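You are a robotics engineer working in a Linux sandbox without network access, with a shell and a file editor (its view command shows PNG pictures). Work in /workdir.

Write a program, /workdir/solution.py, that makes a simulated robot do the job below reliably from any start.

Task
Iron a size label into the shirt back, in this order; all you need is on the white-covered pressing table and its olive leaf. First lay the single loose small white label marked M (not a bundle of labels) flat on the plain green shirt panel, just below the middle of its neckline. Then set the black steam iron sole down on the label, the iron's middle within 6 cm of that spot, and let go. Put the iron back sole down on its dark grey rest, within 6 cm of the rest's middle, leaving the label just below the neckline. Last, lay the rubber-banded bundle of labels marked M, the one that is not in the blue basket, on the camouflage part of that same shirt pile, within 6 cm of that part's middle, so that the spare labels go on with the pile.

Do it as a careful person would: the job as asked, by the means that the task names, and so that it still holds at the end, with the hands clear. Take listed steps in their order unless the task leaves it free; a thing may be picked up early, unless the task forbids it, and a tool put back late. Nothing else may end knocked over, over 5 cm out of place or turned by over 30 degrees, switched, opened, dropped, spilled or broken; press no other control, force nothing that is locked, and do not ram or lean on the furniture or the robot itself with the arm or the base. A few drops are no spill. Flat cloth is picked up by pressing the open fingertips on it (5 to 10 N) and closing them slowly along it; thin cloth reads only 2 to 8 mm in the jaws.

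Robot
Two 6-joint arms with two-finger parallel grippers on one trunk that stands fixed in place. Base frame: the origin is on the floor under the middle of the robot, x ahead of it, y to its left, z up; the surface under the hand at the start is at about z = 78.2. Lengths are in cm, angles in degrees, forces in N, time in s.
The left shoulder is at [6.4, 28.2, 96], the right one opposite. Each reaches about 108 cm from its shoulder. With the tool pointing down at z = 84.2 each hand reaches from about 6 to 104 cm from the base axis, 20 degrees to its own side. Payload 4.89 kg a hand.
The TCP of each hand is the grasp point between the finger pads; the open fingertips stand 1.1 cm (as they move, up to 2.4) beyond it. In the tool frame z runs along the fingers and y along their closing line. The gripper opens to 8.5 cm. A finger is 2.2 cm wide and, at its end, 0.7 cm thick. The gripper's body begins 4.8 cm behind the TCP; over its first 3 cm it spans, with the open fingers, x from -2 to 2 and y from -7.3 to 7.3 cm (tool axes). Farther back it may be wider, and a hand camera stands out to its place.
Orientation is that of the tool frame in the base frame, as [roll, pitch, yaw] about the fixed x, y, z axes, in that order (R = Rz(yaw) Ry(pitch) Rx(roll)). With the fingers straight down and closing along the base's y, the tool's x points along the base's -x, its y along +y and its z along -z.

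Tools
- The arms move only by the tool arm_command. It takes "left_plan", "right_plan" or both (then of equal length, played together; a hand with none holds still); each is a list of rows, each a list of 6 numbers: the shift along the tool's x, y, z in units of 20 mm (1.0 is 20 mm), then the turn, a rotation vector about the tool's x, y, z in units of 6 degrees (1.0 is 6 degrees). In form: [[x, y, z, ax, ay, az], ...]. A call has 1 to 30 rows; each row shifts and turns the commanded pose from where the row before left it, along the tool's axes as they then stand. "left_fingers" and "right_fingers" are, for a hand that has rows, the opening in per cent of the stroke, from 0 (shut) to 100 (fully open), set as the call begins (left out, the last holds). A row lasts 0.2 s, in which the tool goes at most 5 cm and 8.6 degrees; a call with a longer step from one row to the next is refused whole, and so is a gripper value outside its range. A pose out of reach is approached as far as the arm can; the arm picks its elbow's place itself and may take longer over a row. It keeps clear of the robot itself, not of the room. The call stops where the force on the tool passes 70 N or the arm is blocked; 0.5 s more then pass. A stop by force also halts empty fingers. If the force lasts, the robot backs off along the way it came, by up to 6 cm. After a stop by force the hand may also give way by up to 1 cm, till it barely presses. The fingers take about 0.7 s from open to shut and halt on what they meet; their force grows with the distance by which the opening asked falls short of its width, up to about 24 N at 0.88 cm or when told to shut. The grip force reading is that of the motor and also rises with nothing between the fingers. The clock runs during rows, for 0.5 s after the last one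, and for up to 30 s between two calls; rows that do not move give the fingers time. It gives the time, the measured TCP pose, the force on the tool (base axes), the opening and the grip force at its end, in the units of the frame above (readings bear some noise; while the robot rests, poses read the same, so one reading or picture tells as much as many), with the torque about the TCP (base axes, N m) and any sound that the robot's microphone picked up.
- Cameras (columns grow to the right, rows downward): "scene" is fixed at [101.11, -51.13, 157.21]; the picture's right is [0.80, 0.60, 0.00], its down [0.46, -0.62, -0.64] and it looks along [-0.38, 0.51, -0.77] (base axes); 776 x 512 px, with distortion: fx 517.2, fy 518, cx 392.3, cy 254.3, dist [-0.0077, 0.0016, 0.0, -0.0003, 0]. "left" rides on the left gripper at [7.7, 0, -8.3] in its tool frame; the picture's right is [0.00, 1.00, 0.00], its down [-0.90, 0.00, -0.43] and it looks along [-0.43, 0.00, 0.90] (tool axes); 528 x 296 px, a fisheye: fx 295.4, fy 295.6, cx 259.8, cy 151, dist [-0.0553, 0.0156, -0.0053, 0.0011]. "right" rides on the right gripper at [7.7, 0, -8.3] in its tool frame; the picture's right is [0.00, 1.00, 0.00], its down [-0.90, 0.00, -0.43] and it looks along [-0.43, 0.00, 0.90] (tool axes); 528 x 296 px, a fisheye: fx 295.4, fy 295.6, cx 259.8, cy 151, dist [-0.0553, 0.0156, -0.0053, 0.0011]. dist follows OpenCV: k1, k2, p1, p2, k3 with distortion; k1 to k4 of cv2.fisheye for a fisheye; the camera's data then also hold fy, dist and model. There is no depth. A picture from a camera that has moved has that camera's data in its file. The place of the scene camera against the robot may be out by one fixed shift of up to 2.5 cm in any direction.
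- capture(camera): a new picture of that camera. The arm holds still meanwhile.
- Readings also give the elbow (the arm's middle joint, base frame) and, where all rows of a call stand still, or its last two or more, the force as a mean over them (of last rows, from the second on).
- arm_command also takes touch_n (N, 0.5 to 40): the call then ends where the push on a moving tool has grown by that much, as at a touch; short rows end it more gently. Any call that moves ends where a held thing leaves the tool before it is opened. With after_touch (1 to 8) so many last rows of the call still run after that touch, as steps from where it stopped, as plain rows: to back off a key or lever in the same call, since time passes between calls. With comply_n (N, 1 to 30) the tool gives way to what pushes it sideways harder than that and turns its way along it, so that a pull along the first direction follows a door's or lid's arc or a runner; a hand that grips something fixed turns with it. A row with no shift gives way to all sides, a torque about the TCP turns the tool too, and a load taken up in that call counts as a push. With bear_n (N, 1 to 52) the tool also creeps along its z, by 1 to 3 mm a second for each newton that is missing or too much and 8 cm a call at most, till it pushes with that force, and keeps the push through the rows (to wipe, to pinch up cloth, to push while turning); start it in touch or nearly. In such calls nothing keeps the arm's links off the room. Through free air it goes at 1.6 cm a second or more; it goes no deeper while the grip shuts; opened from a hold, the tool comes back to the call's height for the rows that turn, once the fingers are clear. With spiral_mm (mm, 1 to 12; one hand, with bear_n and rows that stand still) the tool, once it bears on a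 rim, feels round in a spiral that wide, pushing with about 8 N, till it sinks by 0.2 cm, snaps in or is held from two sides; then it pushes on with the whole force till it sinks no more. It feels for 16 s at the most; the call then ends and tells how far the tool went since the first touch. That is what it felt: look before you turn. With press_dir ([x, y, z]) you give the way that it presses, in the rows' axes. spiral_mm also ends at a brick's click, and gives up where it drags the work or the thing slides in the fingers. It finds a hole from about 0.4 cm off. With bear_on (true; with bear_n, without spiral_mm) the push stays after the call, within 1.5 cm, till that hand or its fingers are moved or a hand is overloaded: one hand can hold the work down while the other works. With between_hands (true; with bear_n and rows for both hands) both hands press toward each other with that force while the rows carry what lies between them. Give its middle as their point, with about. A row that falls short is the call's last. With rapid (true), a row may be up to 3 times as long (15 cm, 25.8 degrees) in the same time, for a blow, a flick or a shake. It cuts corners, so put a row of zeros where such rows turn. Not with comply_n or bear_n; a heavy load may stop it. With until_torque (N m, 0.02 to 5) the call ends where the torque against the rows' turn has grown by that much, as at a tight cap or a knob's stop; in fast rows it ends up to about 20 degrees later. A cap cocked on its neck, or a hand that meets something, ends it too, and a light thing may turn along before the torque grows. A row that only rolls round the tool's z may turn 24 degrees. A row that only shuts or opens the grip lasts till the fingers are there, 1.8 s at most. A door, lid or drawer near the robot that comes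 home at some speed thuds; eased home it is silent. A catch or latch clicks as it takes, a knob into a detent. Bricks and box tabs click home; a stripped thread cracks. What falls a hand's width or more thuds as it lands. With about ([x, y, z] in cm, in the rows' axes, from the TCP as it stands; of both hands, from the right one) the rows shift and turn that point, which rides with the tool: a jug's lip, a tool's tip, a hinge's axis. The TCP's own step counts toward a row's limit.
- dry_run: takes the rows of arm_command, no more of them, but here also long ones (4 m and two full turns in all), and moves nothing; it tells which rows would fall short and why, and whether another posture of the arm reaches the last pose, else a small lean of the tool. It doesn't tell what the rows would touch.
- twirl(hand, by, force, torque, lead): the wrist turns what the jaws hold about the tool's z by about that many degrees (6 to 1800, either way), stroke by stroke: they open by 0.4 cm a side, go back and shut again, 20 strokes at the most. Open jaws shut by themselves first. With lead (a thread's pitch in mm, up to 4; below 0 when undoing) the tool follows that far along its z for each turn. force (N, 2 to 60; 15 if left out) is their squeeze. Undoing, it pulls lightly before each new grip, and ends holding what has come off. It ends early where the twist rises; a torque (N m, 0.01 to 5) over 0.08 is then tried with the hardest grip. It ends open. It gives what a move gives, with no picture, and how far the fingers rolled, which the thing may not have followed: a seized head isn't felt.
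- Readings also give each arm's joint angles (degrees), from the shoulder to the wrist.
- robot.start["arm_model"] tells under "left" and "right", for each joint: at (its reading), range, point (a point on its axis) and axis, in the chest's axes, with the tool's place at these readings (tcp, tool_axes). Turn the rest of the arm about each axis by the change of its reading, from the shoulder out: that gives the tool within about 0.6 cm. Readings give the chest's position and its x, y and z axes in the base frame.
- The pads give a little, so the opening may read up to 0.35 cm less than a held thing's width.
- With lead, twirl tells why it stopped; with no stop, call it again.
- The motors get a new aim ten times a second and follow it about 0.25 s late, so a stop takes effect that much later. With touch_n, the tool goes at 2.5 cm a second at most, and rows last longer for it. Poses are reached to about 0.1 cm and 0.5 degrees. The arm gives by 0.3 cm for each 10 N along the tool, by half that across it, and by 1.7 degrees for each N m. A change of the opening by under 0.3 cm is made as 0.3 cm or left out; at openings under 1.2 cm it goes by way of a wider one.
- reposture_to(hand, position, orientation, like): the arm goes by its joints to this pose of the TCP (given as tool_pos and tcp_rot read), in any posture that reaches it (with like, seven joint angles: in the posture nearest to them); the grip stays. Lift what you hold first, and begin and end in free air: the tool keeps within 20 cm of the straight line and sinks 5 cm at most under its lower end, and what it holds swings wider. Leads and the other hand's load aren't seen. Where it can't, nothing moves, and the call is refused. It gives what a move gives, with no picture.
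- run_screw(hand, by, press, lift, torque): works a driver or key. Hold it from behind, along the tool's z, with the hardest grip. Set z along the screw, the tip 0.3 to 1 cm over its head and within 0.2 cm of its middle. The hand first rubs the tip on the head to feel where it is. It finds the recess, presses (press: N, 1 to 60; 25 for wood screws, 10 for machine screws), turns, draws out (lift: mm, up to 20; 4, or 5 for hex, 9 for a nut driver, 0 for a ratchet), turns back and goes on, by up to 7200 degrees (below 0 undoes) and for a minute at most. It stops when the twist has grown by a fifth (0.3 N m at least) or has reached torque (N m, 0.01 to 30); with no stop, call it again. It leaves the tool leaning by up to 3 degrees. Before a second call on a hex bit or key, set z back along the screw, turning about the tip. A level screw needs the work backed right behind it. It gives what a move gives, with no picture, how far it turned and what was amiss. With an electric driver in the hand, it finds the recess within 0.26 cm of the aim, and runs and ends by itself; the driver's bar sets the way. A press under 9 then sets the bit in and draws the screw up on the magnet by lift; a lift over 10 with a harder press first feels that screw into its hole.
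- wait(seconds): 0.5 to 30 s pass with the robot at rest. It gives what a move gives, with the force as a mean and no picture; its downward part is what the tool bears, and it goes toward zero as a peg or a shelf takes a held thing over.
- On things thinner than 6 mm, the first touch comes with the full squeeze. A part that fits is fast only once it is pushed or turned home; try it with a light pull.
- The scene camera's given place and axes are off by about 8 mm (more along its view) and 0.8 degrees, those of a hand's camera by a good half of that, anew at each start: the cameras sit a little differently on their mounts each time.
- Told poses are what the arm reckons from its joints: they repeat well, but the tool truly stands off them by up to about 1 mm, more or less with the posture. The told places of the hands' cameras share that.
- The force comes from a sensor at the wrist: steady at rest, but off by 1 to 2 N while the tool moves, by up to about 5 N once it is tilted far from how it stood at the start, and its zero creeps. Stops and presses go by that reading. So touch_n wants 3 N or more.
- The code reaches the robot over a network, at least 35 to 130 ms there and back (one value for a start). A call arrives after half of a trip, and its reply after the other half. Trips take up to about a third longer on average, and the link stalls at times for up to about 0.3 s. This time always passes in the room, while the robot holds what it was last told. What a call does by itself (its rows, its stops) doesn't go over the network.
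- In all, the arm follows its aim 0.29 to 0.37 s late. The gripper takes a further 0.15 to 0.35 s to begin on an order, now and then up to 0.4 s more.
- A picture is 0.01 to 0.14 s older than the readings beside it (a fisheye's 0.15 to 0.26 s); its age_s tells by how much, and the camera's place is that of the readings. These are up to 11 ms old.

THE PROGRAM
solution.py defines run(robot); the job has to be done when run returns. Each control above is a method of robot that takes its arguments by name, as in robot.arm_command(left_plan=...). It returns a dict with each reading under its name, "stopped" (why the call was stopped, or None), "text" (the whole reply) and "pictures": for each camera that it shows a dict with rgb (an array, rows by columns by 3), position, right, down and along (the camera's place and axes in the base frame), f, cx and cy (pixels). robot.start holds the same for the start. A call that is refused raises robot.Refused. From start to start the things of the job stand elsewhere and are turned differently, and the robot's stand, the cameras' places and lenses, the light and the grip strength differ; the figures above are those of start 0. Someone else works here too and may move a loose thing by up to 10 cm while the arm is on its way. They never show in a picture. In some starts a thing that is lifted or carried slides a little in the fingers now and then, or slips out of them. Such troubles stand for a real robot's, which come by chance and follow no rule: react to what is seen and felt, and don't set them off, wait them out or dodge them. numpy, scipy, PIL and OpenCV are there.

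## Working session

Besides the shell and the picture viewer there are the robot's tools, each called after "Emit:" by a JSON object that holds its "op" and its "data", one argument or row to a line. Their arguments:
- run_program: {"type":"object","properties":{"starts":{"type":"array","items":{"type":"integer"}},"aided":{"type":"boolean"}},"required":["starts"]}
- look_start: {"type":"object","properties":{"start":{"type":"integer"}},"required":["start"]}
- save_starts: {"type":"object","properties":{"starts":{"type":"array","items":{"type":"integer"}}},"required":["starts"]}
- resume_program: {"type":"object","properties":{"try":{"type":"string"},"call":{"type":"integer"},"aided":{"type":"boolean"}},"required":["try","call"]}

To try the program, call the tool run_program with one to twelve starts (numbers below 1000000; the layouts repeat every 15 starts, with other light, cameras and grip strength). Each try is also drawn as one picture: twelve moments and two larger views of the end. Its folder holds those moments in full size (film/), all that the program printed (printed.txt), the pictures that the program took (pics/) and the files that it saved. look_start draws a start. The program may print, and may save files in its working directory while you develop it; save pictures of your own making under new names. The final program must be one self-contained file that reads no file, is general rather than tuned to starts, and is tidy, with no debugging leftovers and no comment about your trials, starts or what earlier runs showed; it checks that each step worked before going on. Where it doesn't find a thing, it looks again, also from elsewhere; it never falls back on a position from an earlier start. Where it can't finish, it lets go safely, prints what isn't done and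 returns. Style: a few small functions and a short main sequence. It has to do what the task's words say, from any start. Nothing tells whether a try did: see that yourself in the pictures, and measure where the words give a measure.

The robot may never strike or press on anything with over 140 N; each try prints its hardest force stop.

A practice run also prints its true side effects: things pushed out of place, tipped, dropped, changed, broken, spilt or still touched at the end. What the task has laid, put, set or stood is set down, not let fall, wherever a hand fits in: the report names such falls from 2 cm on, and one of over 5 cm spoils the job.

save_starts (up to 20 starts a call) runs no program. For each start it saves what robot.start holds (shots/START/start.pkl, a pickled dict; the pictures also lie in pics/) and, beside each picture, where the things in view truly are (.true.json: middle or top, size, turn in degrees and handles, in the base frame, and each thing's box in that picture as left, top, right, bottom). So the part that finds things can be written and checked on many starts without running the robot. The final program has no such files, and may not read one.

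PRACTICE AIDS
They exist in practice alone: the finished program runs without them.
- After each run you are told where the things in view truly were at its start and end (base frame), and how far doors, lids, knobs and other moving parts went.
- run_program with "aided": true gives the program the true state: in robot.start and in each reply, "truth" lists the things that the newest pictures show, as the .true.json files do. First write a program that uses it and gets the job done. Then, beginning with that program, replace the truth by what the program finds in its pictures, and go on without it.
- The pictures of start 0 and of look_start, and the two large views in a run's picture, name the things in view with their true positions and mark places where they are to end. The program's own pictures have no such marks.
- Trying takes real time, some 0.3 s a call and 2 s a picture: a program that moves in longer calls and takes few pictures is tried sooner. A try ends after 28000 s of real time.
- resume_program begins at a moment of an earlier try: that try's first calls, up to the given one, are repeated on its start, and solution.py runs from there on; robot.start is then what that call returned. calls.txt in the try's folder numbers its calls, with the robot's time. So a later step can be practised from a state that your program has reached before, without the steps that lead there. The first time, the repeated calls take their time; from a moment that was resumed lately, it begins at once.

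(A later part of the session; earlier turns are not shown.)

View /workdir/runs/013_start109/film.png

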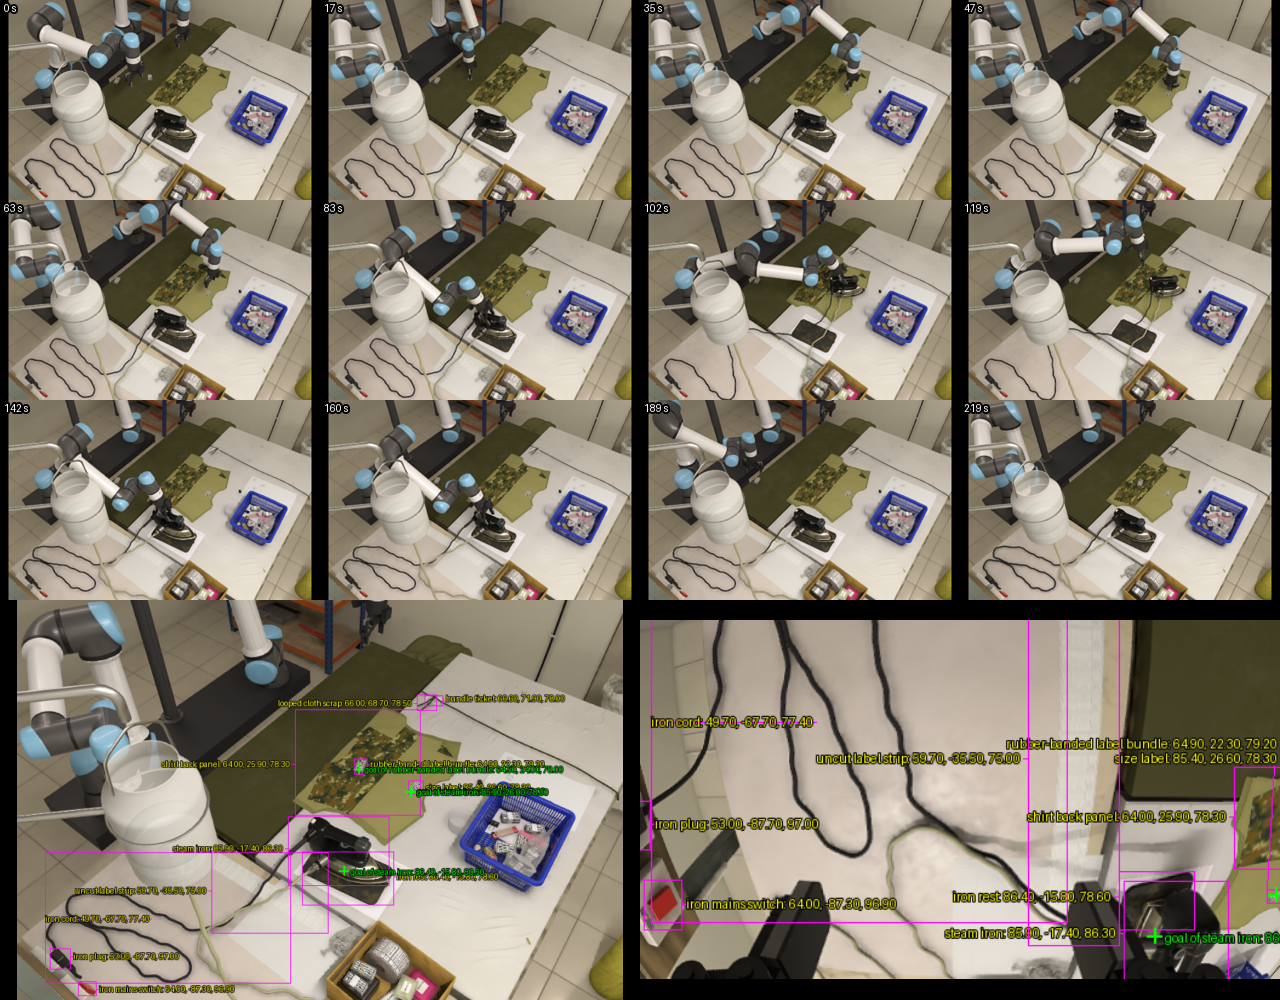

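Emit:
{"op": "run_program", "data": {
  "starts": [105,106,107,108,110,111,112,113,114]
}}

```text
start 105: the program ran to its end; ended at 296 s after 226 calls; force stops 0; side effects: none; picture: runs/014_start105/film.png
truly, at the start (base frame, cm): size label middle [38.0, 15.0, 78.0], its own corners [[35.0, 16.2, 78.0], [38.9, 11.9, 78.0], [41.0, 13.8, 78.0], [37.1, 18.1, 78.0]], 100% lying open; panel neck area top [80.0, 26.3, 78.0], turned -90.0 degrees; steam iron middle [81.2, -16.0, 86.3], turned 17.0 degrees; pressing table top [96.0, 40.0, 78.0], turned -90.0 degrees; iron rest middle [81.6, -15.6, 78.6], turned -82.0 degrees; rubber-banded label bundle middle [22.6, -7.7, 78.8], turned -31.0 degrees; shirt back panel middle [67.7, 27.7, 78.0], its own corners [[47.9, 56.2, 78.0], [50.4, -2.3, 78.0], [85.4, 1.4, 78.0], [82.6, 56.3, 78.0]], 100% lying open; shirt back panel middle [59.0, 25.9, 78.3], its own corners [[49.4, 54.8, 78.3], [50.0, -2.5, 78.2], [53.8, -0.6, 78.4], [61.1, 42.0, 78.5]], 57% lying open; shirt back panel middle [67.3, 26.8, 78.2], its own corners [[48.4, 54.3, 78.2], [49.9, -1.2, 78.2], [84.6, 1.2, 78.2], [77.6, 46.3, 78.3]], 100% lying open; shirt back panel middle [67.9, 26.1, 78.1], its own corners [[49.2, 55.6, 78.1], [50.1, -4.2, 78.0], [85.5, -1.1, 78.0], [83.1, 54.2, 78.1]], 100% lying open; iron heat dial middle [78.7, -12.6, 87.1], turned to 180.0 degrees (shut 0.0, open 240.0); steam button middle [83.5, -9.6, 91.8], slid to -0.0 (shut 0.0, open 0.4); uncut label strip middle [56.6, -35.8, 75.0], its own corners [[26.5, -28.5, 75.0], [25.7, -34.3, 75.0], [86.7, -43.1, 75.0], [87.5, -37.3, 75.0]], 100% lying open; loose paper leaf middle [82.6, -16.5, 78.1], its own corners [[67.4, -8.7, 78.1], [68.6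, -26.3, 78.1], [97.7, -24.3, 78.1], [96.6, -6.8, 78.2]], 100% lying open; loose paper leaf middle [82.6, -15.9, 78.1], its own corners [[67.6, -7.2, 78.1], [68.4, -25.9, 78.0], [97.6, -24.7, 78.1], [96.8, -5.9, 78.1]], 100% lying open; loose paper leaf middle [82.6, -15.3, 78.0], its own corners [[67.3, -6.4, 78.1], [68.8, -26.4, 78.0], [97.9, -24.2, 78.0], [96.4, -4.3, 78.0]], 100% lying open
truly, at the end (base frame, cm): size label middle [80.3, 27.3, 78.4], its own corners [[78.8, 30.1, 78.4], [78.9, 24.4, 78.4], [81.7, 24.5, 78.3], [81.6, 30.2, 78.4]], 100% lying open; panel neck area top [80.0, 26.3, 78.0], turned -90.0 degrees; steam iron middle [80.5, -17.8, 86.3], turned 8.0 degrees; pressing table top [96.0, 40.0, 78.0], turned -90.0 degrees; iron rest middle [81.1, -15.9, 78.6], turned -83.0 degrees; rubber-banded label bundle middle [22.3, 17.2, 78.8], turned -26.0 degrees; iron cord middle [44.7, -67.8, 77.4]; iron plug middle [48.0, -87.7, 97.0], turned 180.0 degrees; looped cloth scrap middle [61.0, 68.7, 78.5]; iron mains switch middle [59.0, -87.3, 96.9], turned to 14.0 degrees (shut -14.0, open 14.0); bundle ticket middle [61.6, 71.9, 78.0], its own corners [[58.1, 73.5, 78.0], [59.1, 69.0, 78.0], [65.1, 70.4, 78.0], [64.1, 74.9, 78.0]], 100% lying open; uncut label strip middle [54.8, -35.6, 75.0], its own corners [[23.9, -34.6, 75.0], [24.3, -40.4, 75.0], [85.7, -36.7, 75.0], [85.4, -30.9, 75.0]], 100% lying open; shirt back panel middle [59.0, 25.9, 78.3], its own corners [[49.4, 54.8, 78.3], [50.0, -2.5, 78.2], [53.8, -0.6, 78.4], [61.1, 42.0, 78.5]], 57% lying open; water hose middle [85.1, -65.2, 87.8]
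truly, parts that move: iron heat dial turns from 0 (shut) to 240 (open) degrees: 180 at the start, 180 to 180 on the way, 180 at the end; steam button slides from 0 (shut) to 4 (open) mm: -0 at the start, -0 to -0 on the way, -0 at the end; binder clip handle turns from 0 (shut) to 36 (open) degrees: -0 at the start, -0 to -0 on the way, -0 at the end; lighter trigger slides from 0 (shut) to 5 (open) mm: -0 at the start, -0 to -0 on the way, -0 at the end; iron mains switch turns from -14 (shut) to 14 (open) degrees: 14 at the start, 14 to 14 on the way, 14 at the end
Not done: laying the bundle (the bundle does not lie on the camouflage part)

start 106: the program ran to its end; ended at 248 s after 183 calls; force stops 0; side effects: none; picture: runs/014_start106/film.png
truly, at the start (base frame, cm): size label middle [38.0, 15.0, 78.0], its own corners [[35.0, 16.2, 78.0], [38.9, 11.9, 78.0], [41.0, 13.8, 78.0], [37.1, 18.1, 78.0]], 100% lying open; panel neck area top [80.0, 26.3, 78.0], turned -90.0 degrees; steam iron middle [81.2, -16.0, 86.3], turned 17.0 degrees; pressing table top [96.0, 40.0, 78.0], turned -90.0 degrees; iron rest middle [81.6, -15.6, 78.6], turned -82.0 degrees; rubber-banded label bundle middle [33.2, -0.5, 78.8], turned -158.0 degrees; iron heat dial middle [78.7, -12.5, 87.1], turned to 180.0 degrees (shut 0.0, open 240.0); shirt back panel middle [67.6, 27.7, 78.0], its own corners [[47.9, 56.2, 78.0], [50.4, -2.3, 78.0], [85.4, 1.4, 78.0], [82.6, 56.3, 78.0]], 100% lying open; shirt back panel middle [67.3, 26.8, 78.2], its own corners [[48.4, 54.3, 78.2], [49.9, -1.1, 78.2], [84.6, 1.2, 78.2], [77.6, 46.3, 78.3]], 100% lying open; shirt back panel middle [59.0, 25.9, 78.3], its own corners [[49.4, 54.8, 78.3], [50.0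, -2.4, 78.2], [53.8, -0.6, 78.4], [61.1, 42.0, 78.5]], 57% lying open; shirt back panel middle [67.9, 26.1, 78.1], its own corners [[49.2, 55.6, 78.1], [50.1, -4.2, 78.0], [85.5, -1.1, 78.0], [83.1, 54.2, 78.1]], 100% lying open; steam button middle [83.5, -9.6, 91.8], slid to -0.0 (shut 0.0, open 0.4); uncut label strip middle [56.6, -35.8, 75.0], its own corners [[26.5, -28.5, 75.0], [25.7, -34.3, 75.0], [86.7, -43.1, 75.0], [87.5, -37.3, 75.0]], 100% lying open; loose paper leaf middle [82.6, -16.5, 78.1], its own corners [[67.4, -8.7, 78.1], [68.6, -26.3, 78.1], [97.8, -24.3, 78.1], [96.6, -6.7, 78.2]], 100% lying open; loose paper leaf middle [82.6, -15.9, 78.1], its own corners [[67.6, -7.1, 78.1], [68.4, -25.9, 78.0], [97.6, -24.7, 78.1], [96.8, -5.9, 78.1]], 100% lying open; loose paper leaf middle [82.6, -15.3, 78.0], its own corners [[67.3, -6.4, 78.1], [68.8, -26.3, 78.0], [97.9, -24.2, 78.0], [96.4, -4.3, 78.0]], 100% lying open
truly, at the end (base frame, cm): size label middle [80.4, 26.9, 78.3], its own corners [[78.8, 29.6, 78.3], [79.2, 23.9, 78.3], [82.0, 24.2, 78.3], [81.6, 29.9, 78.3]], 100% lying open; panel neck area top [80.0, 26.3, 78.0], turned -90.0 degrees; steam iron middle [80.2, -17.6, 86.3], turned 7.0 degrees; pressing table top [96.0, 40.0, 78.0], turned -90.0 degrees; iron rest middle [81.5, -15.8, 78.6], turned -82.0 degrees; rubber-banded label bundle middle [59.9, 23.4, 79.2], turned -162.0 degrees; uncut label strip middle [53.6, -55.3, 75.0], its own corners [[22.7, -53.4, 75.0], [22.9, -59.2, 75.0], [84.5, -57.3, 75.0], [84.3, -51.5, 75.1]], 100% lying open; iron cord middle [44.8, -67.6, 77.4]; iron plug middle [48.0, -87.7, 97.0], turned -180.0 degrees; looped cloth scrap middle [61.0, 68.7, 78.5]; iron mains switch middle [59.0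, -87.3, 96.9], turned to 14.0 degrees (shut -14.0, open 14.0); bundle ticket middle [61.6, 72.0, 78.0], its own corners [[58.0, 73.5, 78.0], [59.1, 69.0, 78.0], [65.1, 70.4, 78.0], [64.1, 74.9, 78.0]], 100% lying open; shirt back panel middle [59.0, 25.9, 78.3], its own corners [[49.4, 54.8, 78.3], [50.0, -2.4, 78.2], [53.8, -0.6, 78.4], [61.1, 42.0, 78.5]], 57% lying open; water hose middle [84.9, -65.0, 87.9]
truly, parts that move: iron heat dial turns from 0 (shut) to 240 (open) degrees: 180 at the start, 180 to 180 on the way, 180 at the end; steam button slides from 0 (shut) to 4 (open) mm: -0 at the start, -0 to -0 on the way, -0 at the end; binder clip handle turns from 0 (shut) to 36 (open) degrees: -0 at the start, -0 to -0 on the way, -0 at the end; lighter trigger slides from 0 (shut) to 5 (open) mm: -0 at the start, -0 to -0 on the way, -0 at the end; iron mains switch turns from -14 (shut) to 14 (open) degrees: 14 at the start, 14 to 14 on the way, 14 at the end

start 107: the program ran to its end; ended at 217 s after 161 calls; force stops 0; side effects: none; picture: runs/014_start107/film.png
truly, at the start (base frame, cm): size label middle [38.0, 5.0, 78.0], its own corners [[35.0, 6.2, 78.0], [38.9, 1.9, 78.0], [41.0, 3.8, 78.0], [37.1, 8.1, 78.0]], 100% lying open; panel neck area top [80.0, 16.3, 78.0], turned -90.0 degrees; steam iron middle [81.2, -26.0, 86.3], turned 17.0 degrees; pressing table top [96.0, 30.0, 78.0], turned -90.0 degrees; iron rest middle [81.6, -25.6, 78.6], turned -82.0 degrees; rubber-banded label bundle middle [40.3, -20.2, 78.8], turned 48.0 degrees; shirt back panel middle [67.3, 16.8, 78.2], its own corners [[48.4, 44.3, 78.2], [49.9, -11.2, 78.2], [84.6, -8.8, 78.2], [77.6, 36.3, 78.3]], 100% lying open; shirt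 back panel middle [59.0, 15.9, 78.3], its own corners [[49.4, 44.8, 78.3], [50.0, -12.5, 78.2], [53.8, -10.6, 78.4], [61.1, 32.0, 78.5]], 57% lying open; shirt back panel middle [67.7, 17.7, 78.0], its own corners [[47.9, 46.2, 78.0], [50.4, -12.3, 78.0], [85.4, -8.6, 78.0], [82.6, 46.3, 78.0]], 100% lying open; shirt back panel middle [67.9, 16.1, 78.1], its own corners [[49.2, 45.6, 78.1], [50.1, -14.2, 78.0], [85.5, -11.1, 78.0], [83.1, 44.2, 78.1]], 100% lying open; iron heat dial middle [78.7, -22.6, 87.1], turned to 180.0 degrees (shut 0.0, open 240.0); steam button middle [83.5, -19.6, 91.8], slid to -0.0 (shut 0.0, open 0.4); uncut label strip middle [56.6, -45.8, 75.0], its own corners [[26.5, -38.5, 75.0], [25.7, -44.3, 75.0], [86.7, -53.1, 75.0], [87.5, -47.3, 75.0]], 100% lying open; eraser middle [97.5, 31.2, 78.6], turned -52.0 degrees; looped cloth scrap middle [61.0, 58.7, 78.5]
truly, at the end (base frame, cm): size label middle [80.2, 17.9, 78.4], its own corners [[78.7, 20.6, 78.3], [78.9, 15.0, 78.3], [81.7, 15.1, 78.3], [81.5, 20.8, 78.3]], 100% lying open; panel neck area top [80.0, 16.3, 78.0], turned -90.0 degrees; steam iron middle [80.2, -27.6, 86.3], turned 8.0 degrees; pressing table top [96.0, 30.0, 78.0], turned -90.0 degrees; iron rest middle [81.5, -25.8, 78.6], turned -82.0 degrees; rubber-banded label bundle middle [59.8, 13.5, 79.2], turned 49.0 degrees; looped cloth scrap middle [61.0, 58.7, 78.5]; bundle ticket middle [61.6, 61.9, 78.0], its own corners [[58.1, 63.5, 78.0], [59.1, 59.0, 78.0], [65.1, 60.4, 78.0], [64.1, 64.9, 78.0]], 100% lying open; uncut label strip middle [58.2, -43.0, 75.0], its own corners [[27.4, -40.3, 75.0], [27.5, -46.1, 75.0], [89.1, -45.7, 75.0], [89.0, -39.9, 75.0]], 100% lying open; iron cord middle [44.4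, -77.8, 77.4]
truly, parts that move: iron heat dial turns from 0 (shut) to 240 (open) degrees: 180 at the start, 180 to 180 on the way, 180 at the end; steam button slides from 0 (shut) to 4 (open) mm: -0 at the start, -0 to -0 on the way, -0 at the end; binder clip handle turns from 0 (shut) to 36 (open) degrees: -0 at the start, -0 to -0 on the way, -0 at the end; lighter trigger slides from 0 (shut) to 5 (open) mm: -0 at the start, -0 to -0 on the way, -0 at the end

start 108: the program ran to its end; ended at 222 s after 213 calls; force stops 0; side effects: none; picture: runs/014_start108/film.png
truly, at the start (base frame, cm): size label middle [38.0, 5.0, 78.0], its own corners [[35.0, 6.2, 78.0], [38.9, 1.9, 78.0], [41.0, 3.8, 78.0], [37.1, 8.1, 78.0]], 100% lying open; panel neck area top [80.0, 16.3, 78.0], turned -90.0 degrees; steam iron middle [81.2, -26.0, 86.3], turned 17.0 degrees; pressing table top [96.0, 30.0, 78.0], turned -90.0 degrees; iron rest middle [81.6, -25.6, 78.6], turned -82.0 degrees; rubber-banded label bundle middle [42.1, -7.9, 78.8], turned -13.0 degrees; iron heat dial middle [78.7, -22.6, 87.1], turned to 180.0 degrees (shut 0.0, open 240.0); steam button middle [83.5, -19.6, 91.8], slid to -0.0 (shut 0.0, open 0.4); loose paper leaf middle [82.6, -26.5, 78.1], its own corners [[67.4, -18.7, 78.1], [68.6, -36.3, 78.1], [97.7, -34.3, 78.1], [96.6, -16.8, 78.2]], 100% lying open; loose paper leaf middle [82.6, -25.9, 78.1], its own corners [[67.6, -17.2, 78.1], [68.4, -35.9, 78.0], [97.6, -34.7, 78.1], [96.8, -15.9, 78.1]], 100% lying open; loose paper leaf middle [82.6, -25.3, 78.0], its own corners [[67.3, -16.4, 78.1], [68.8, -36.4, 78.0], [97.9, -34.2, 78.0], [96.4, -14.3, 78.0]], 100% lying open; loose paper leaf middle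 [82.6, -24.8, 78.0], its own corners [[67.4, -15.1, 78.0], [68.6, -36.1, 78.0], [97.8, -34.5, 78.0], [96.6, -13.5, 78.0]], 100% lying open; shirt back panel middle [59.0, 15.9, 78.3], its own corners [[49.4, 44.8, 78.3], [50.0, -12.5, 78.2], [53.8, -10.6, 78.4], [61.1, 32.0, 78.5]], 57% lying open; shirt back panel middle [67.3, 16.8, 78.2], its own corners [[48.4, 44.3, 78.2], [49.9, -11.2, 78.2], [84.6, -8.8, 78.2], [77.6, 36.3, 78.3]], 100% lying open; shirt back panel middle [67.7, 17.7, 78.0], its own corners [[47.9, 46.2, 78.0], [50.4, -12.3, 78.0], [85.4, -8.6, 78.0], [82.6, 46.3, 78.0]], 100% lying open; shirt back panel middle [67.9, 16.1, 78.1], its own corners [[49.2, 45.6, 78.1], [50.1, -14.2, 78.0], [85.5, -11.1, 78.0], [83.1, 44.2, 78.1]], 100% lying open
truly, at the end (base frame, cm): size label middle [80.5, 18.7, 78.5], its own corners [[78.5, 21.1, 78.7], [79.9, 15.7, 78.7], [82.6, 16.4, 78.7], [81.2, 21.8, 78.7]], 100% lying open; panel neck area top [80.0, 16.3, 78.0], turned -90.0 degrees; steam iron middle [82.6, 5.7, 85.3], turned 27.0 degrees; pressing table top [96.0, 30.0, 78.0], turned -90.0 degrees; iron rest middle [81.4, -24.0, 78.6], turned -91.0 degrees; rubber-banded label bundle middle [42.1, -7.9, 78.8], turned -13.0 degrees; looped cloth scrap middle [61.0, 58.7, 78.5]; iron cord middle [50.0, -66.1, 77.8]; bundle ticket middle [61.6, 61.9, 78.0], its own corners [[58.1, 63.5, 78.0], [59.1, 59.0, 78.0], [65.1, 60.4, 78.0], [64.1, 64.9, 78.0]], 100% lying open; uncut label strip middle [57.0, -44.0, 75.0], its own corners [[26.5, -39.0, 75.0], [26.1, -44.8, 75.0], [87.5, -49.0, 75.0], [87.9, -43.2, 75.0]], 100% lying open
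truly, parts that move: iron heat dial turns from 0 (shut) to 240 (open) degrees: 180 at the start, 180 to 180 on the way, 180 at the end; steam button slides from 0 (shut) to 4 (open) mm: -0 at the start, -0 to -0 on the way, -0 at the end; binder clip handle turns from 0 (shut) to 36 (open) degrees: -0 at the start, -0 to -0 on the way, -0 at the end; lighter trigger slides from 0 (shut) to 5 (open) mm: -0 at the start, -0 to -0 on the way, -0 at the end
Not done: ironing it, putting the iron back, laying the bundle (the iron does not stand on the label)

start 110: the program ran to its end; ended at 218 s after 157 calls; force stops 0; side effects: none; picture: runs/014_start110/film.png
truly, at the start (base frame, cm): size label middle [38.0, 10.0, 78.0], its own corners [[35.0, 11.2, 78.0], [38.9, 6.9, 78.0], [41.0, 8.8, 78.0], [37.1, 13.1, 78.0]], 100% lying open; panel neck area top [80.0, 21.3, 78.0], turned -90.0 degrees; steam iron middle [81.2, -21.0, 86.3], turned 17.0 degrees; pressing table top [96.0, 35.0, 78.0], turned -90.0 degrees; iron rest middle [81.6, -20.6, 78.6], turned -82.0 degrees; rubber-banded label bundle middle [32.9, -12.2, 78.8], turned 134.0 degrees; shirt back panel middle [59.0, 20.9, 78.3], its own corners [[49.4, 49.8, 78.3], [50.0, -7.5, 78.2], [53.8, -5.6, 78.4], [61.1, 37.0, 78.5]], 57% lying open; shirt back panel middle [67.3, 21.8, 78.2], its own corners [[48.4, 49.3, 78.2], [49.9, -6.2, 78.2], [84.6, -3.8, 78.2], [77.6, 41.3, 78.3]], 100% lying open; shirt back panel middle [67.7, 22.7, 78.0], its own corners [[47.9, 51.2, 78.0], [50.4, -7.3, 78.0], [85.4, -3.6, 78.0], [82.6, 51.3, 78.0]], 100% lying open; shirt back panel middle [67.9, 21.1, 78.1], its own corners [[49.2, 50.6, 78.1], [50.1, -9.2, 78.0], [85.5, -6.1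, 78.0], [83.1, 49.2, 78.1]], 100% lying open; iron heat dial middle [78.7, -17.6, 87.1], turned to 180.0 degrees (shut 0.0, open 240.0); steam button middle [83.5, -14.6, 91.8], slid to -0.0 (shut 0.0, open 0.4); uncut label strip middle [56.6, -40.8, 75.0], its own corners [[26.5, -33.5, 75.0], [25.7, -39.3, 75.0], [86.7, -48.1, 75.0], [87.5, -42.3, 75.0]], 100% lying open; loose paper leaf middle [82.6, -19.8, 78.0], its own corners [[67.4, -10.1, 78.0], [68.6, -31.1, 78.0], [97.8, -29.5, 78.0], [96.6, -8.5, 78.0]], 100% lying open; loose paper leaf middle [82.6, -20.3, 78.0], its own corners [[67.3, -11.4, 78.1], [68.8, -31.4, 78.0], [97.9, -29.2, 78.0], [96.4, -9.3, 78.0]], 100% lying open; loose paper leaf middle [82.6, -20.9, 78.1], its own corners [[67.6, -12.2, 78.1], [68.4, -30.9, 78.0], [97.6, -29.7, 78.1], [96.8, -10.9, 78.1]], 100% lying open
truly, at the end (base frame, cm): size label middle [80.8, 22.1, 78.4], its own corners [[79.4, 24.9, 78.3], [79.5, 19.2, 78.4], [82.3, 19.3, 78.4], [82.2, 25.0, 78.3]], 100% lying open; panel neck area top [80.0, 21.3, 78.0], turned -90.0 degrees; steam iron middle [79.9, -23.0, 86.3], turned 8.0 degrees; pressing table top [96.0, 35.0, 78.0], turned -90.0 degrees; iron rest middle [81.6, -20.8, 78.6], turned -82.0 degrees; rubber-banded label bundle middle [60.3, 17.7, 79.2], turned 134.0 degrees; looped cloth scrap middle [61.0, 63.7, 78.5]; bundle ticket middle [61.6, 66.9, 78.0], its own corners [[58.1, 68.5, 78.0], [59.1, 64.0, 78.0], [65.1, 65.4, 78.0], [64.1, 69.9, 78.0]], 100% lying open; uncut label strip middle [54.7, -40.5, 75.0], its own corners [[23.8, -39.4, 75.0], [24.1, -45.2, 75.0], [85.6, -41.6, 75.0], [85.3, -35.8, 75.0]], 100% lying open; iron cord middle [44.8, -72.8, 77.4]; iron plug middle [48.0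, -92.7, 97.0], turned 180.0 degrees; iron mains switch middle [59.0, -92.3, 96.9], turned to 14.0 degrees (shut -14.0, open 14.0)
truly, parts that move: iron heat dial turns from 0 (shut) to 240 (open) degrees: 180 at the start, 180 to 180 on the way, 180 at the end; steam button slides from 0 (shut) to 4 (open) mm: -0 at the start, -0 to -0 on the way, -0 at the end; binder clip handle turns from 0 (shut) to 36 (open) degrees: -0 at the start, -0 to -0 on the way, -0 at the end; lighter trigger slides from 0 (shut) to 5 (open) mm: -0 at the start, -0 to -0 on the way, -0 at the end; iron mains switch turns from -14 (shut) to 14 (open) degrees: 14 at the start, 14 to 14 on the way, 14 at the end

start 111: the program ran to its end; ended at 208 s after 167 calls; force stops 0; side effects: none; picture: runs/014_start111/film.png
truly, at the start (base frame, cm): size label middle [43.0, 10.0, 78.0], its own corners [[40.0, 11.2, 78.0], [43.9, 6.9, 78.0], [46.0, 8.8, 78.0], [42.1, 13.1, 78.0]], 100% lying open; panel neck area top [85.0, 21.3, 78.0], turned -90.0 degrees; steam iron middle [86.2, -21.0, 86.3], turned 17.0 degrees; pressing table top [101.0, 35.0, 78.0], turned -90.0 degrees; iron rest middle [86.6, -20.6, 78.6], turned -82.0 degrees; rubber-banded label bundle middle [30.3, -23.1, 78.8], turned -178.0 degrees; shirt back panel middle [64.0, 20.9, 78.3], its own corners [[54.4, 49.8, 78.3], [55.0, -7.5, 78.2], [58.8, -5.6, 78.4], [66.1, 37.0, 78.5]], 57% lying open; iron heat dial middle [83.7, -17.6, 87.1], turned to 180.0 degrees (shut 0.0, open 240.0); steam button middle [88.5, -14.6, 91.8], slid to -0.0 (shut 0.0, open 0.4); shirt back panel middle [72.3, 21.8, 78.2], its own corners [[53.4, 49.3, 78.2], [54.9, -6.2, 78.2], [89.6, -3.8, 78.2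], [82.6, 41.3, 78.3]], 100% lying open; shirt back panel middle [72.7, 22.7, 78.0], its own corners [[52.9, 51.2, 78.0], [55.4, -7.3, 78.0], [90.4, -3.6, 78.0], [87.6, 51.3, 78.0]], 100% lying open; shirt back panel middle [72.9, 21.1, 78.1], its own corners [[54.2, 50.6, 78.1], [55.1, -9.2, 78.0], [90.5, -6.1, 78.0], [88.1, 49.2, 78.1]], 100% lying open; uncut label strip middle [61.6, -40.8, 75.0], its own corners [[31.5, -33.5, 75.0], [30.7, -39.3, 75.0], [91.7, -48.1, 75.0], [92.5, -42.3, 75.0]], 100% lying open; loose paper leaf middle [87.6, -19.8, 78.0], its own corners [[72.4, -10.1, 78.0], [73.6, -31.1, 78.0], [102.8, -29.5, 78.0], [101.6, -8.5, 78.0]], 100% lying open; loose paper leaf middle [87.6, -20.3, 78.0], its own corners [[72.3, -11.4, 78.1], [73.8, -31.4, 78.0], [102.9, -29.2, 78.0], [101.4, -9.3, 78.0]], 100% lying open; loose paper leaf middle [87.6, -20.9, 78.1], its own corners [[72.6, -12.2, 78.1], [73.4, -30.9, 78.0], [102.6, -29.7, 78.1], [101.8, -10.9, 78.1]], 100% lying open
truly, at the end (base frame, cm): size label middle [85.3, 22.6, 78.3], its own corners [[83.9, 25.4, 78.4], [84.0, 19.7, 78.3], [86.8, 19.8, 78.3], [86.7, 25.5, 78.3]], 100% lying open; panel neck area top [85.0, 21.3, 78.0], turned -90.0 degrees; steam iron middle [85.2, -22.6, 86.3], turned 9.0 degrees; pressing table top [101.0, 35.0, 78.0], turned -90.0 degrees; iron rest middle [86.4, -20.7, 78.6], turned -82.0 degrees; rubber-banded label bundle middle [65.0, 18.2, 79.2], turned -177.0 degrees; looped cloth scrap middle [66.0, 63.7, 78.5]; iron cord middle [49.8, -72.7, 77.4]; bundle ticket middle [66.6, 66.9, 78.0], its own corners [[63.1, 68.5, 78.0], [64.1, 64.0, 78.0], [70.1, 65.4, 78.0], [69.1, 69.9, 78.0]], 100% lying open; uncut label strip middle [60.8, -39.8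, 75.0], its own corners [[30.0, -37.9, 75.0], [30.2, -43.7, 75.0], [91.7, -41.6, 75.0], [91.5, -35.8, 75.0]], 100% lying open; iron plug middle [53.0, -92.7, 97.0], turned 180.0 degrees; iron mains switch middle [64.0, -92.3, 96.9], turned to 14.0 degrees (shut -14.0, open 14.0)
truly, parts that move: iron heat dial turns from 0 (shut) to 240 (open) degrees: 180 at the start, 180 to 180 on the way, 180 at the end; steam button slides from 0 (shut) to 4 (open) mm: -0 at the start, -0 to -0 on the way, -0 at the end; binder clip handle turns from 0 (shut) to 36 (open) degrees: -0 at the start, -0 to -0 on the way, -0 at the end; iron mains switch turns from -14 (shut) to 14 (open) degrees: 14 at the start, 14 to 14 on the way, 14 at the end

start 112: the program ran to its end; ended at 97 s after 91 calls; force stops 0; side effects: none; picture: runs/014_start112/film.png
truly, at the start (base frame, cm): size label middle [38.0, 10.0, 78.0], its own corners [[35.0, 11.2, 78.0], [38.9, 6.9, 78.0], [41.0, 8.8, 78.0], [37.1, 13.1, 78.0]], 100% lying open; panel neck area top [80.0, 21.3, 78.0], turned -90.0 degrees; steam iron middle [81.2, -21.0, 86.3], turned 17.0 degrees; pressing table top [96.0, 35.0, 78.0], turned -90.0 degrees; iron rest middle [81.6, -20.6, 78.6], turned -82.0 degrees; rubber-banded label bundle middle [45.1, -15.4, 78.8], turned -177.0 degrees; iron heat dial middle [78.7, -17.6, 87.1], turned to 180.0 degrees (shut 0.0, open 240.0); steam button middle [83.5, -14.6, 91.8], slid to -0.0 (shut 0.0, open 0.4); shirt back panel middle [59.0, 20.9, 78.3], its own corners [[49.4, 49.8, 78.3], [50.0, -7.5, 78.2], [53.8, -5.6, 78.4], [61.1, 37.0, 78.5]], 57% lying open; shirt back panel middle [67.3, 21.8, 78.2], its own corners [[48.4, 49.3,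 78.2], [49.9, -6.2, 78.2], [84.6, -3.8, 78.2], [77.6, 41.3, 78.3]], 100% lying open; shirt back panel middle [67.7, 22.7, 78.0], its own corners [[47.9, 51.2, 78.0], [50.4, -7.3, 78.0], [85.4, -3.6, 78.0], [82.6, 51.3, 78.0]], 100% lying open; shirt back panel middle [67.9, 21.1, 78.1], its own corners [[49.2, 50.6, 78.1], [50.1, -9.2, 78.0], [85.5, -6.1, 78.0], [83.1, 49.2, 78.1]], 100% lying open; loose paper leaf middle [82.6, -20.3, 78.0], its own corners [[67.3, -11.4, 78.1], [68.8, -31.4, 78.0], [97.9, -29.2, 78.0], [96.4, -9.3, 78.0]], 100% lying open; loose paper leaf middle [82.6, -19.8, 78.0], its own corners [[67.4, -10.1, 78.0], [68.6, -31.1, 78.0], [97.8, -29.5, 78.0], [96.6, -8.5, 78.0]], 100% lying open; loose paper leaf middle [82.6, -20.9, 78.1], its own corners [[67.6, -12.2, 78.1], [68.4, -30.9, 78.0], [97.6, -29.7, 78.1], [96.8, -10.9, 78.1]], 100% lying open; loose paper leaf middle [82.6, -21.5, 78.1], its own corners [[67.4, -13.7, 78.1], [68.6, -31.3, 78.1], [97.7, -29.3, 78.1], [96.6, -11.8, 78.2]], 100% lying open
truly, at the end (base frame, cm): size label middle [80.0, 22.5, 78.5], its own corners [[78.6, 25.2, 78.6], [78.6, 19.7, 78.6], [81.4, 19.7, 78.6], [81.4, 25.3, 78.7]], 100% lying open; panel neck area top [80.0, 21.3, 78.0], turned -90.0 degrees; steam iron middle [81.2, -21.0, 86.3], turned 17.0 degrees; pressing table top [96.0, 35.0, 78.0], turned -90.0 degrees; iron rest middle [81.6, -20.6, 78.6], turned -82.0 degrees; rubber-banded label bundle middle [45.1, -15.4, 78.8], turned -177.0 degrees; looped cloth scrap middle [61.0, 63.7, 78.5]; bundle ticket middle [61.6, 66.9, 78.0], its own corners [[58.1, 68.5, 78.0], [59.1, 64.0, 78.0], [65.1, 65.4, 78.0], [64.1, 69.9, 78.0]], 100% lying open; iron cord middle [47.9, -71.4, 77.5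]; uncut label strip middle [56.6, -40.8, 75.0], its own corners [[26.5, -33.5, 75.0], [25.7, -39.3, 75.0], [86.7, -48.1, 75.0], [87.5, -42.3, 75.0]], 100% lying open; iron plug middle [48.0, -92.7, 97.0], turned 180.0 degrees; iron mains switch middle [59.0, -92.3, 96.9], turned to 14.0 degrees (shut -14.0, open 14.0)
truly, parts that move: iron heat dial turns from 0 (shut) to 240 (open) degrees: 180 at the start, 180 to 180 on the way, 180 at the end; steam button slides from 0 (shut) to 4 (open) mm: -0 at the start, -0 to -0 on the way, -0 at the end; binder clip handle turns from 0 (shut) to 36 (open) degrees: -0 at the start, -0 to -0 on the way, -0 at the end; lighter trigger slides from 0 (shut) to 5 (open) mm: -0 at the start, -0 to -0 on the way, -0 at the end; split ring turns from -85 (shut) to 85 (open) degrees: -20.4 at the start, -20.4 to -20.4 on the way, -20.4 at the end; iron mains switch turns from -14 (shut) to 14 (open) degrees: 14 at the start, 14 to 14 on the way, 14 at the end
Not done: ironing it, putting the iron back, laying the bundle (the iron cannot be carried that far)

start 113: the program ran to its end; ended at 221 s after 171 calls; force stops 0; side effects: none; picture: runs/014_start113/film.png
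truly, at the start (base frame, cm): size label middle [43.0, 5.0, 78.0], its own corners [[40.0, 6.2, 78.0], [43.9, 1.9, 78.0], [46.0, 3.8, 78.0], [42.1, 8.1, 78.0]], 100% lying open; panel neck area top [85.0, 16.3, 78.0], turned -90.0 degrees; steam iron middle [86.2, -26.0, 86.3], turned 17.0 degrees; pressing table top [101.0, 30.0, 78.0], turned -90.0 degrees; iron rest middle [86.6, -25.6, 78.6], turned -82.0 degrees; rubber-banded label bundle middle [35.3, -34.1, 78.8], turned 37.0 degrees; shirt back panel middle [64.0, 15.9, 78.3], its own corners [[54.4, 44.8, 78.3], [55.0, -12.5, 78.2], [58.8, -10.6, 78.4], [66.1, 32.0, 78.5]], 57% lying open; shirt back panel middle [72.3, 16.8, 78.2], its own corners [[53.4, 44.3, 78.2], [54.9, -11.2, 78.2], [89.6, -8.8, 78.2], [82.6, 36.3, 78.3]], 100% lying open; shirt back panel middle [72.9, 16.1, 78.1], its own corners [[54.2, 45.6, 78.1], [55.1, -14.2, 78.0], [90.5, -11.1, 78.0], [88.1, 44.2, 78.1]], 100% lying open; shirt back panel middle [72.7, 17.7, 78.0], its own corners [[52.9, 46.2, 78.0], [55.4, -12.3, 78.0], [90.4, -8.6, 78.0], [87.6, 46.3, 78.0]], 100% lying open; uncut label strip middle [61.6, -45.8, 75.0], its own corners [[31.5, -38.5, 75.0], [30.7, -44.3, 75.0], [91.7, -53.1, 75.0], [92.5, -47.3, 75.0]], 100% lying open; iron heat dial middle [83.7, -22.6, 87.1], turned to 180.0 degrees (shut 0.0, open 240.0); steam button middle [88.5, -19.6, 91.8], slid to -0.0 (shut 0.0, open 0.4); loose paper leaf middle [87.6, -26.5, 78.1], its own corners [[72.4, -18.7, 78.1], [73.6, -36.3, 78.1], [102.7, -34.3, 78.1], [101.6, -16.8, 78.2]], 100% lying open; loose paper leaf middle [87.6, -25.9, 78.1], its own corners [[72.6, -17.2, 78.1], [73.4, -35.9, 78.0], [102.6, -34.7, 78.1], [101.8, -15.9, 78.1]], 100% lying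 open; loose paper leaf middle [87.6, -25.3, 78.0], its own corners [[72.3, -16.4, 78.1], [73.8, -36.4, 78.0], [102.9, -34.2, 78.0], [101.4, -14.3, 78.0]], 100% lying open
truly, at the end (base frame, cm): size label middle [85.5, 16.8, 78.4], its own corners [[84.0, 19.6, 78.3], [84.1, 13.9, 78.3], [86.9, 14.0, 78.3], [86.8, 19.7, 78.4]], 100% lying open; panel neck area top [85.0, 16.3, 78.0], turned -90.0 degrees; steam iron middle [85.9, -27.4, 86.3], turned 7.0 degrees; pressing table top [101.0, 30.0, 78.0], turned -90.0 degrees; iron rest middle [86.4, -25.9, 78.6], turned -82.0 degrees; rubber-banded label bundle middle [64.9, 12.9, 79.2], turned 38.0 degrees; looped cloth scrap middle [66.0, 58.7, 78.5]; bundle ticket middle [66.6, 61.9, 78.0], its own corners [[63.1, 63.5, 78.0], [64.1, 59.0, 78.0], [70.1, 60.4, 78.0], [69.1, 64.9, 78.0]], 100% lying open; uncut label strip middle [62.0, -44.0, 75.0], its own corners [[31.1, -43.1, 75.0], [31.5, -48.9, 75.0], [92.9, -44.8, 75.0], [92.5, -39.0, 75.0]], 100% lying open; iron cord middle [49.8, -77.6, 77.4]
truly, parts that move: iron heat dial turns from 0 (shut) to 240 (open) degrees: 180 at the start, 180 to 180 on the way, 180 at the end; steam button slides from 0 (shut) to 4 (open) mm: -0 at the start, -0 to -0 on the way, -0 at the end; binder clip handle turns from 0 (shut) to 36 (open) degrees: -0 at the start, -0 to -0 on the way, -0 at the end; lighter trigger slides from 0 (shut) to 5 (open) mm: -0 at the start, -0 to -0 on the way, -0 at the end

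start 114: the program ran to its end; ended at 204 s after 167 calls; force stops 0; side effects: none; picture: runs/014_start114/film.png
truly, at the start (base frame, cm): size label middle [38.0, 15.0, 78.0], its own corners [[35.0, 16.2, 78.0], [38.9, 11.9, 78.0], [41.0, 13.8, 78.0], [37.1, 18.1, 78.0]], 100% lying open; panel neck area top [80.0, 26.3, 78.0], turned -90.0 degrees; steam iron middle [81.2, -16.0, 86.3], turned 17.0 degrees; pressing table top [96.0, 40.0, 78.0], turned -90.0 degrees; iron rest middle [81.6, -15.6, 78.6], turned -82.0 degrees; rubber-banded label bundle middle [38.0, -24.5, 78.8], turned 40.0 degrees; iron heat dial middle [78.7, -12.6, 87.1], turned to 180.0 degrees (shut 0.0, open 240.0); shirt back panel middle [59.0, 25.9, 78.3], its own corners [[49.4, 54.8, 78.3], [50.0, -2.5, 78.2], [53.8, -0.6, 78.4], [61.1, 42.0, 78.5]], 57% lying open; steam button middle [83.5, -9.6, 91.8], slid to -0.0 (shut 0.0, open 0.4); shirt back panel middle [67.3, 26.8, 78.2], its own corners [[48.4, 54.3, 78.2], [49.9, -1.2, 78.2], [84.6, 1.2, 78.2], [77.6, 46.3, 78.3]], 100% lying open; shirt back panel middle [67.7, 27.7, 78.0], its own corners [[47.9, 56.2, 78.0], [50.4, -2.3, 78.0], [85.4, 1.4, 78.0], [82.6, 56.3, 78.0]], 100% lying open; shirt back panel middle [67.9, 26.1, 78.1], its own corners [[49.2, 55.6, 78.1], [50.1, -4.2, 78.0], [85.5, -1.1, 78.0], [83.1, 54.2, 78.1]], 100% lying open; loose paper leaf middle [82.6, -16.5, 78.1], its own corners [[67.4, -8.7, 78.1], [68.6, -26.3, 78.1], [97.7, -24.3, 78.1], [96.6, -6.8, 78.2]], 100% lying open; loose paper leaf middle [82.6, -15.9, 78.1], its own corners [[67.6, -7.2, 78.1], [68.4, -25.9, 78.0], [97.6, -24.7, 78.1], [96.8, -5.9, 78.1]], 100% lying open; loose paper leaf middle [82.6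, -15.3, 78.0], its own corners [[67.3, -6.4, 78.1], [68.8, -26.4, 78.0], [97.9, -24.2, 78.0], [96.4, -4.3, 78.0]], 100% lying open; uncut label strip middle [56.6, -35.8, 75.0], its own corners [[26.5, -28.5, 75.0], [25.7, -34.3, 75.0], [86.7, -43.1, 75.0], [87.5, -37.3, 75.0]], 100% lying open
truly, at the end (base frame, cm): size label middle [80.2, 27.0, 78.3], its own corners [[78.7, 29.8, 78.3], [78.8, 24.1, 78.3], [81.6, 24.2, 78.3], [81.5, 29.9, 78.3]], 100% lying open; panel neck area top [80.0, 26.3, 78.0], turned -90.0 degrees; steam iron middle [80.9, -17.5, 86.3], turned 7.0 degrees; pressing table top [96.0, 40.0, 78.0], turned -90.0 degrees; iron rest middle [81.5, -15.8, 78.6], turned -83.0 degrees; rubber-banded label bundle middle [59.9, 23.4, 79.2], turned 41.0 degrees; iron cord middle [44.8, -67.6, 77.4]; iron plug middle [48.0, -87.7, 97.0], turned 180.0 degrees; looped cloth scrap middle [61.0, 68.7, 78.5]; iron mains switch middle [59.0, -87.3, 96.9], turned to 14.0 degrees (shut -14.0, open 14.0); bundle ticket middle [61.6, 71.9, 78.0], its own corners [[58.1, 73.5, 78.0], [59.1, 69.0, 78.0], [65.1, 70.4, 78.0], [64.1, 74.9, 78.0]], 100% lying open; uncut label strip middle [54.9, -35.5, 75.0], its own corners [[24.0, -34.4, 75.0], [24.3, -40.1, 75.0], [85.8, -36.7, 75.0], [85.5, -30.9, 75.0]], 100% lying open; shirt back panel middle [59.0, 25.9, 78.3], its own corners [[49.4, 54.8, 78.3], [50.0, -2.5, 78.2], [53.8, -0.6, 78.4], [61.1, 42.0, 78.5]], 57% lying open; water hose middle [85.2, -65.0, 87.8]
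truly, parts that move: iron heat dial turns from 0 (shut) to 240 (open) degrees: 180 at the start, 180 to 180 on the way, 180 at the end; steam button slides from 0 (shut) to 4 (open) mm: -0 at the start, -0 to -0 on the way, -0 at the end; binder clip handle turns from 0 (shut) to 36 (open) degrees: -0 at the start, -0 to -0 on the way, -0 at the end; lighter trigger slides from 0 (shut) to 5 (open) mm: -0 at the start, -0 to -0 on the way, -0 at the end; split ring turns from -85 (shut) to 85 (open) degrees: -20.4 at the start, -20.4 to -20.4 on the way, -20.4 at the end; iron mains switch turns from -14 (shut) to 14 (open) degrees: 14 at the start, 14 to 14 on the way, 14 at the end
```

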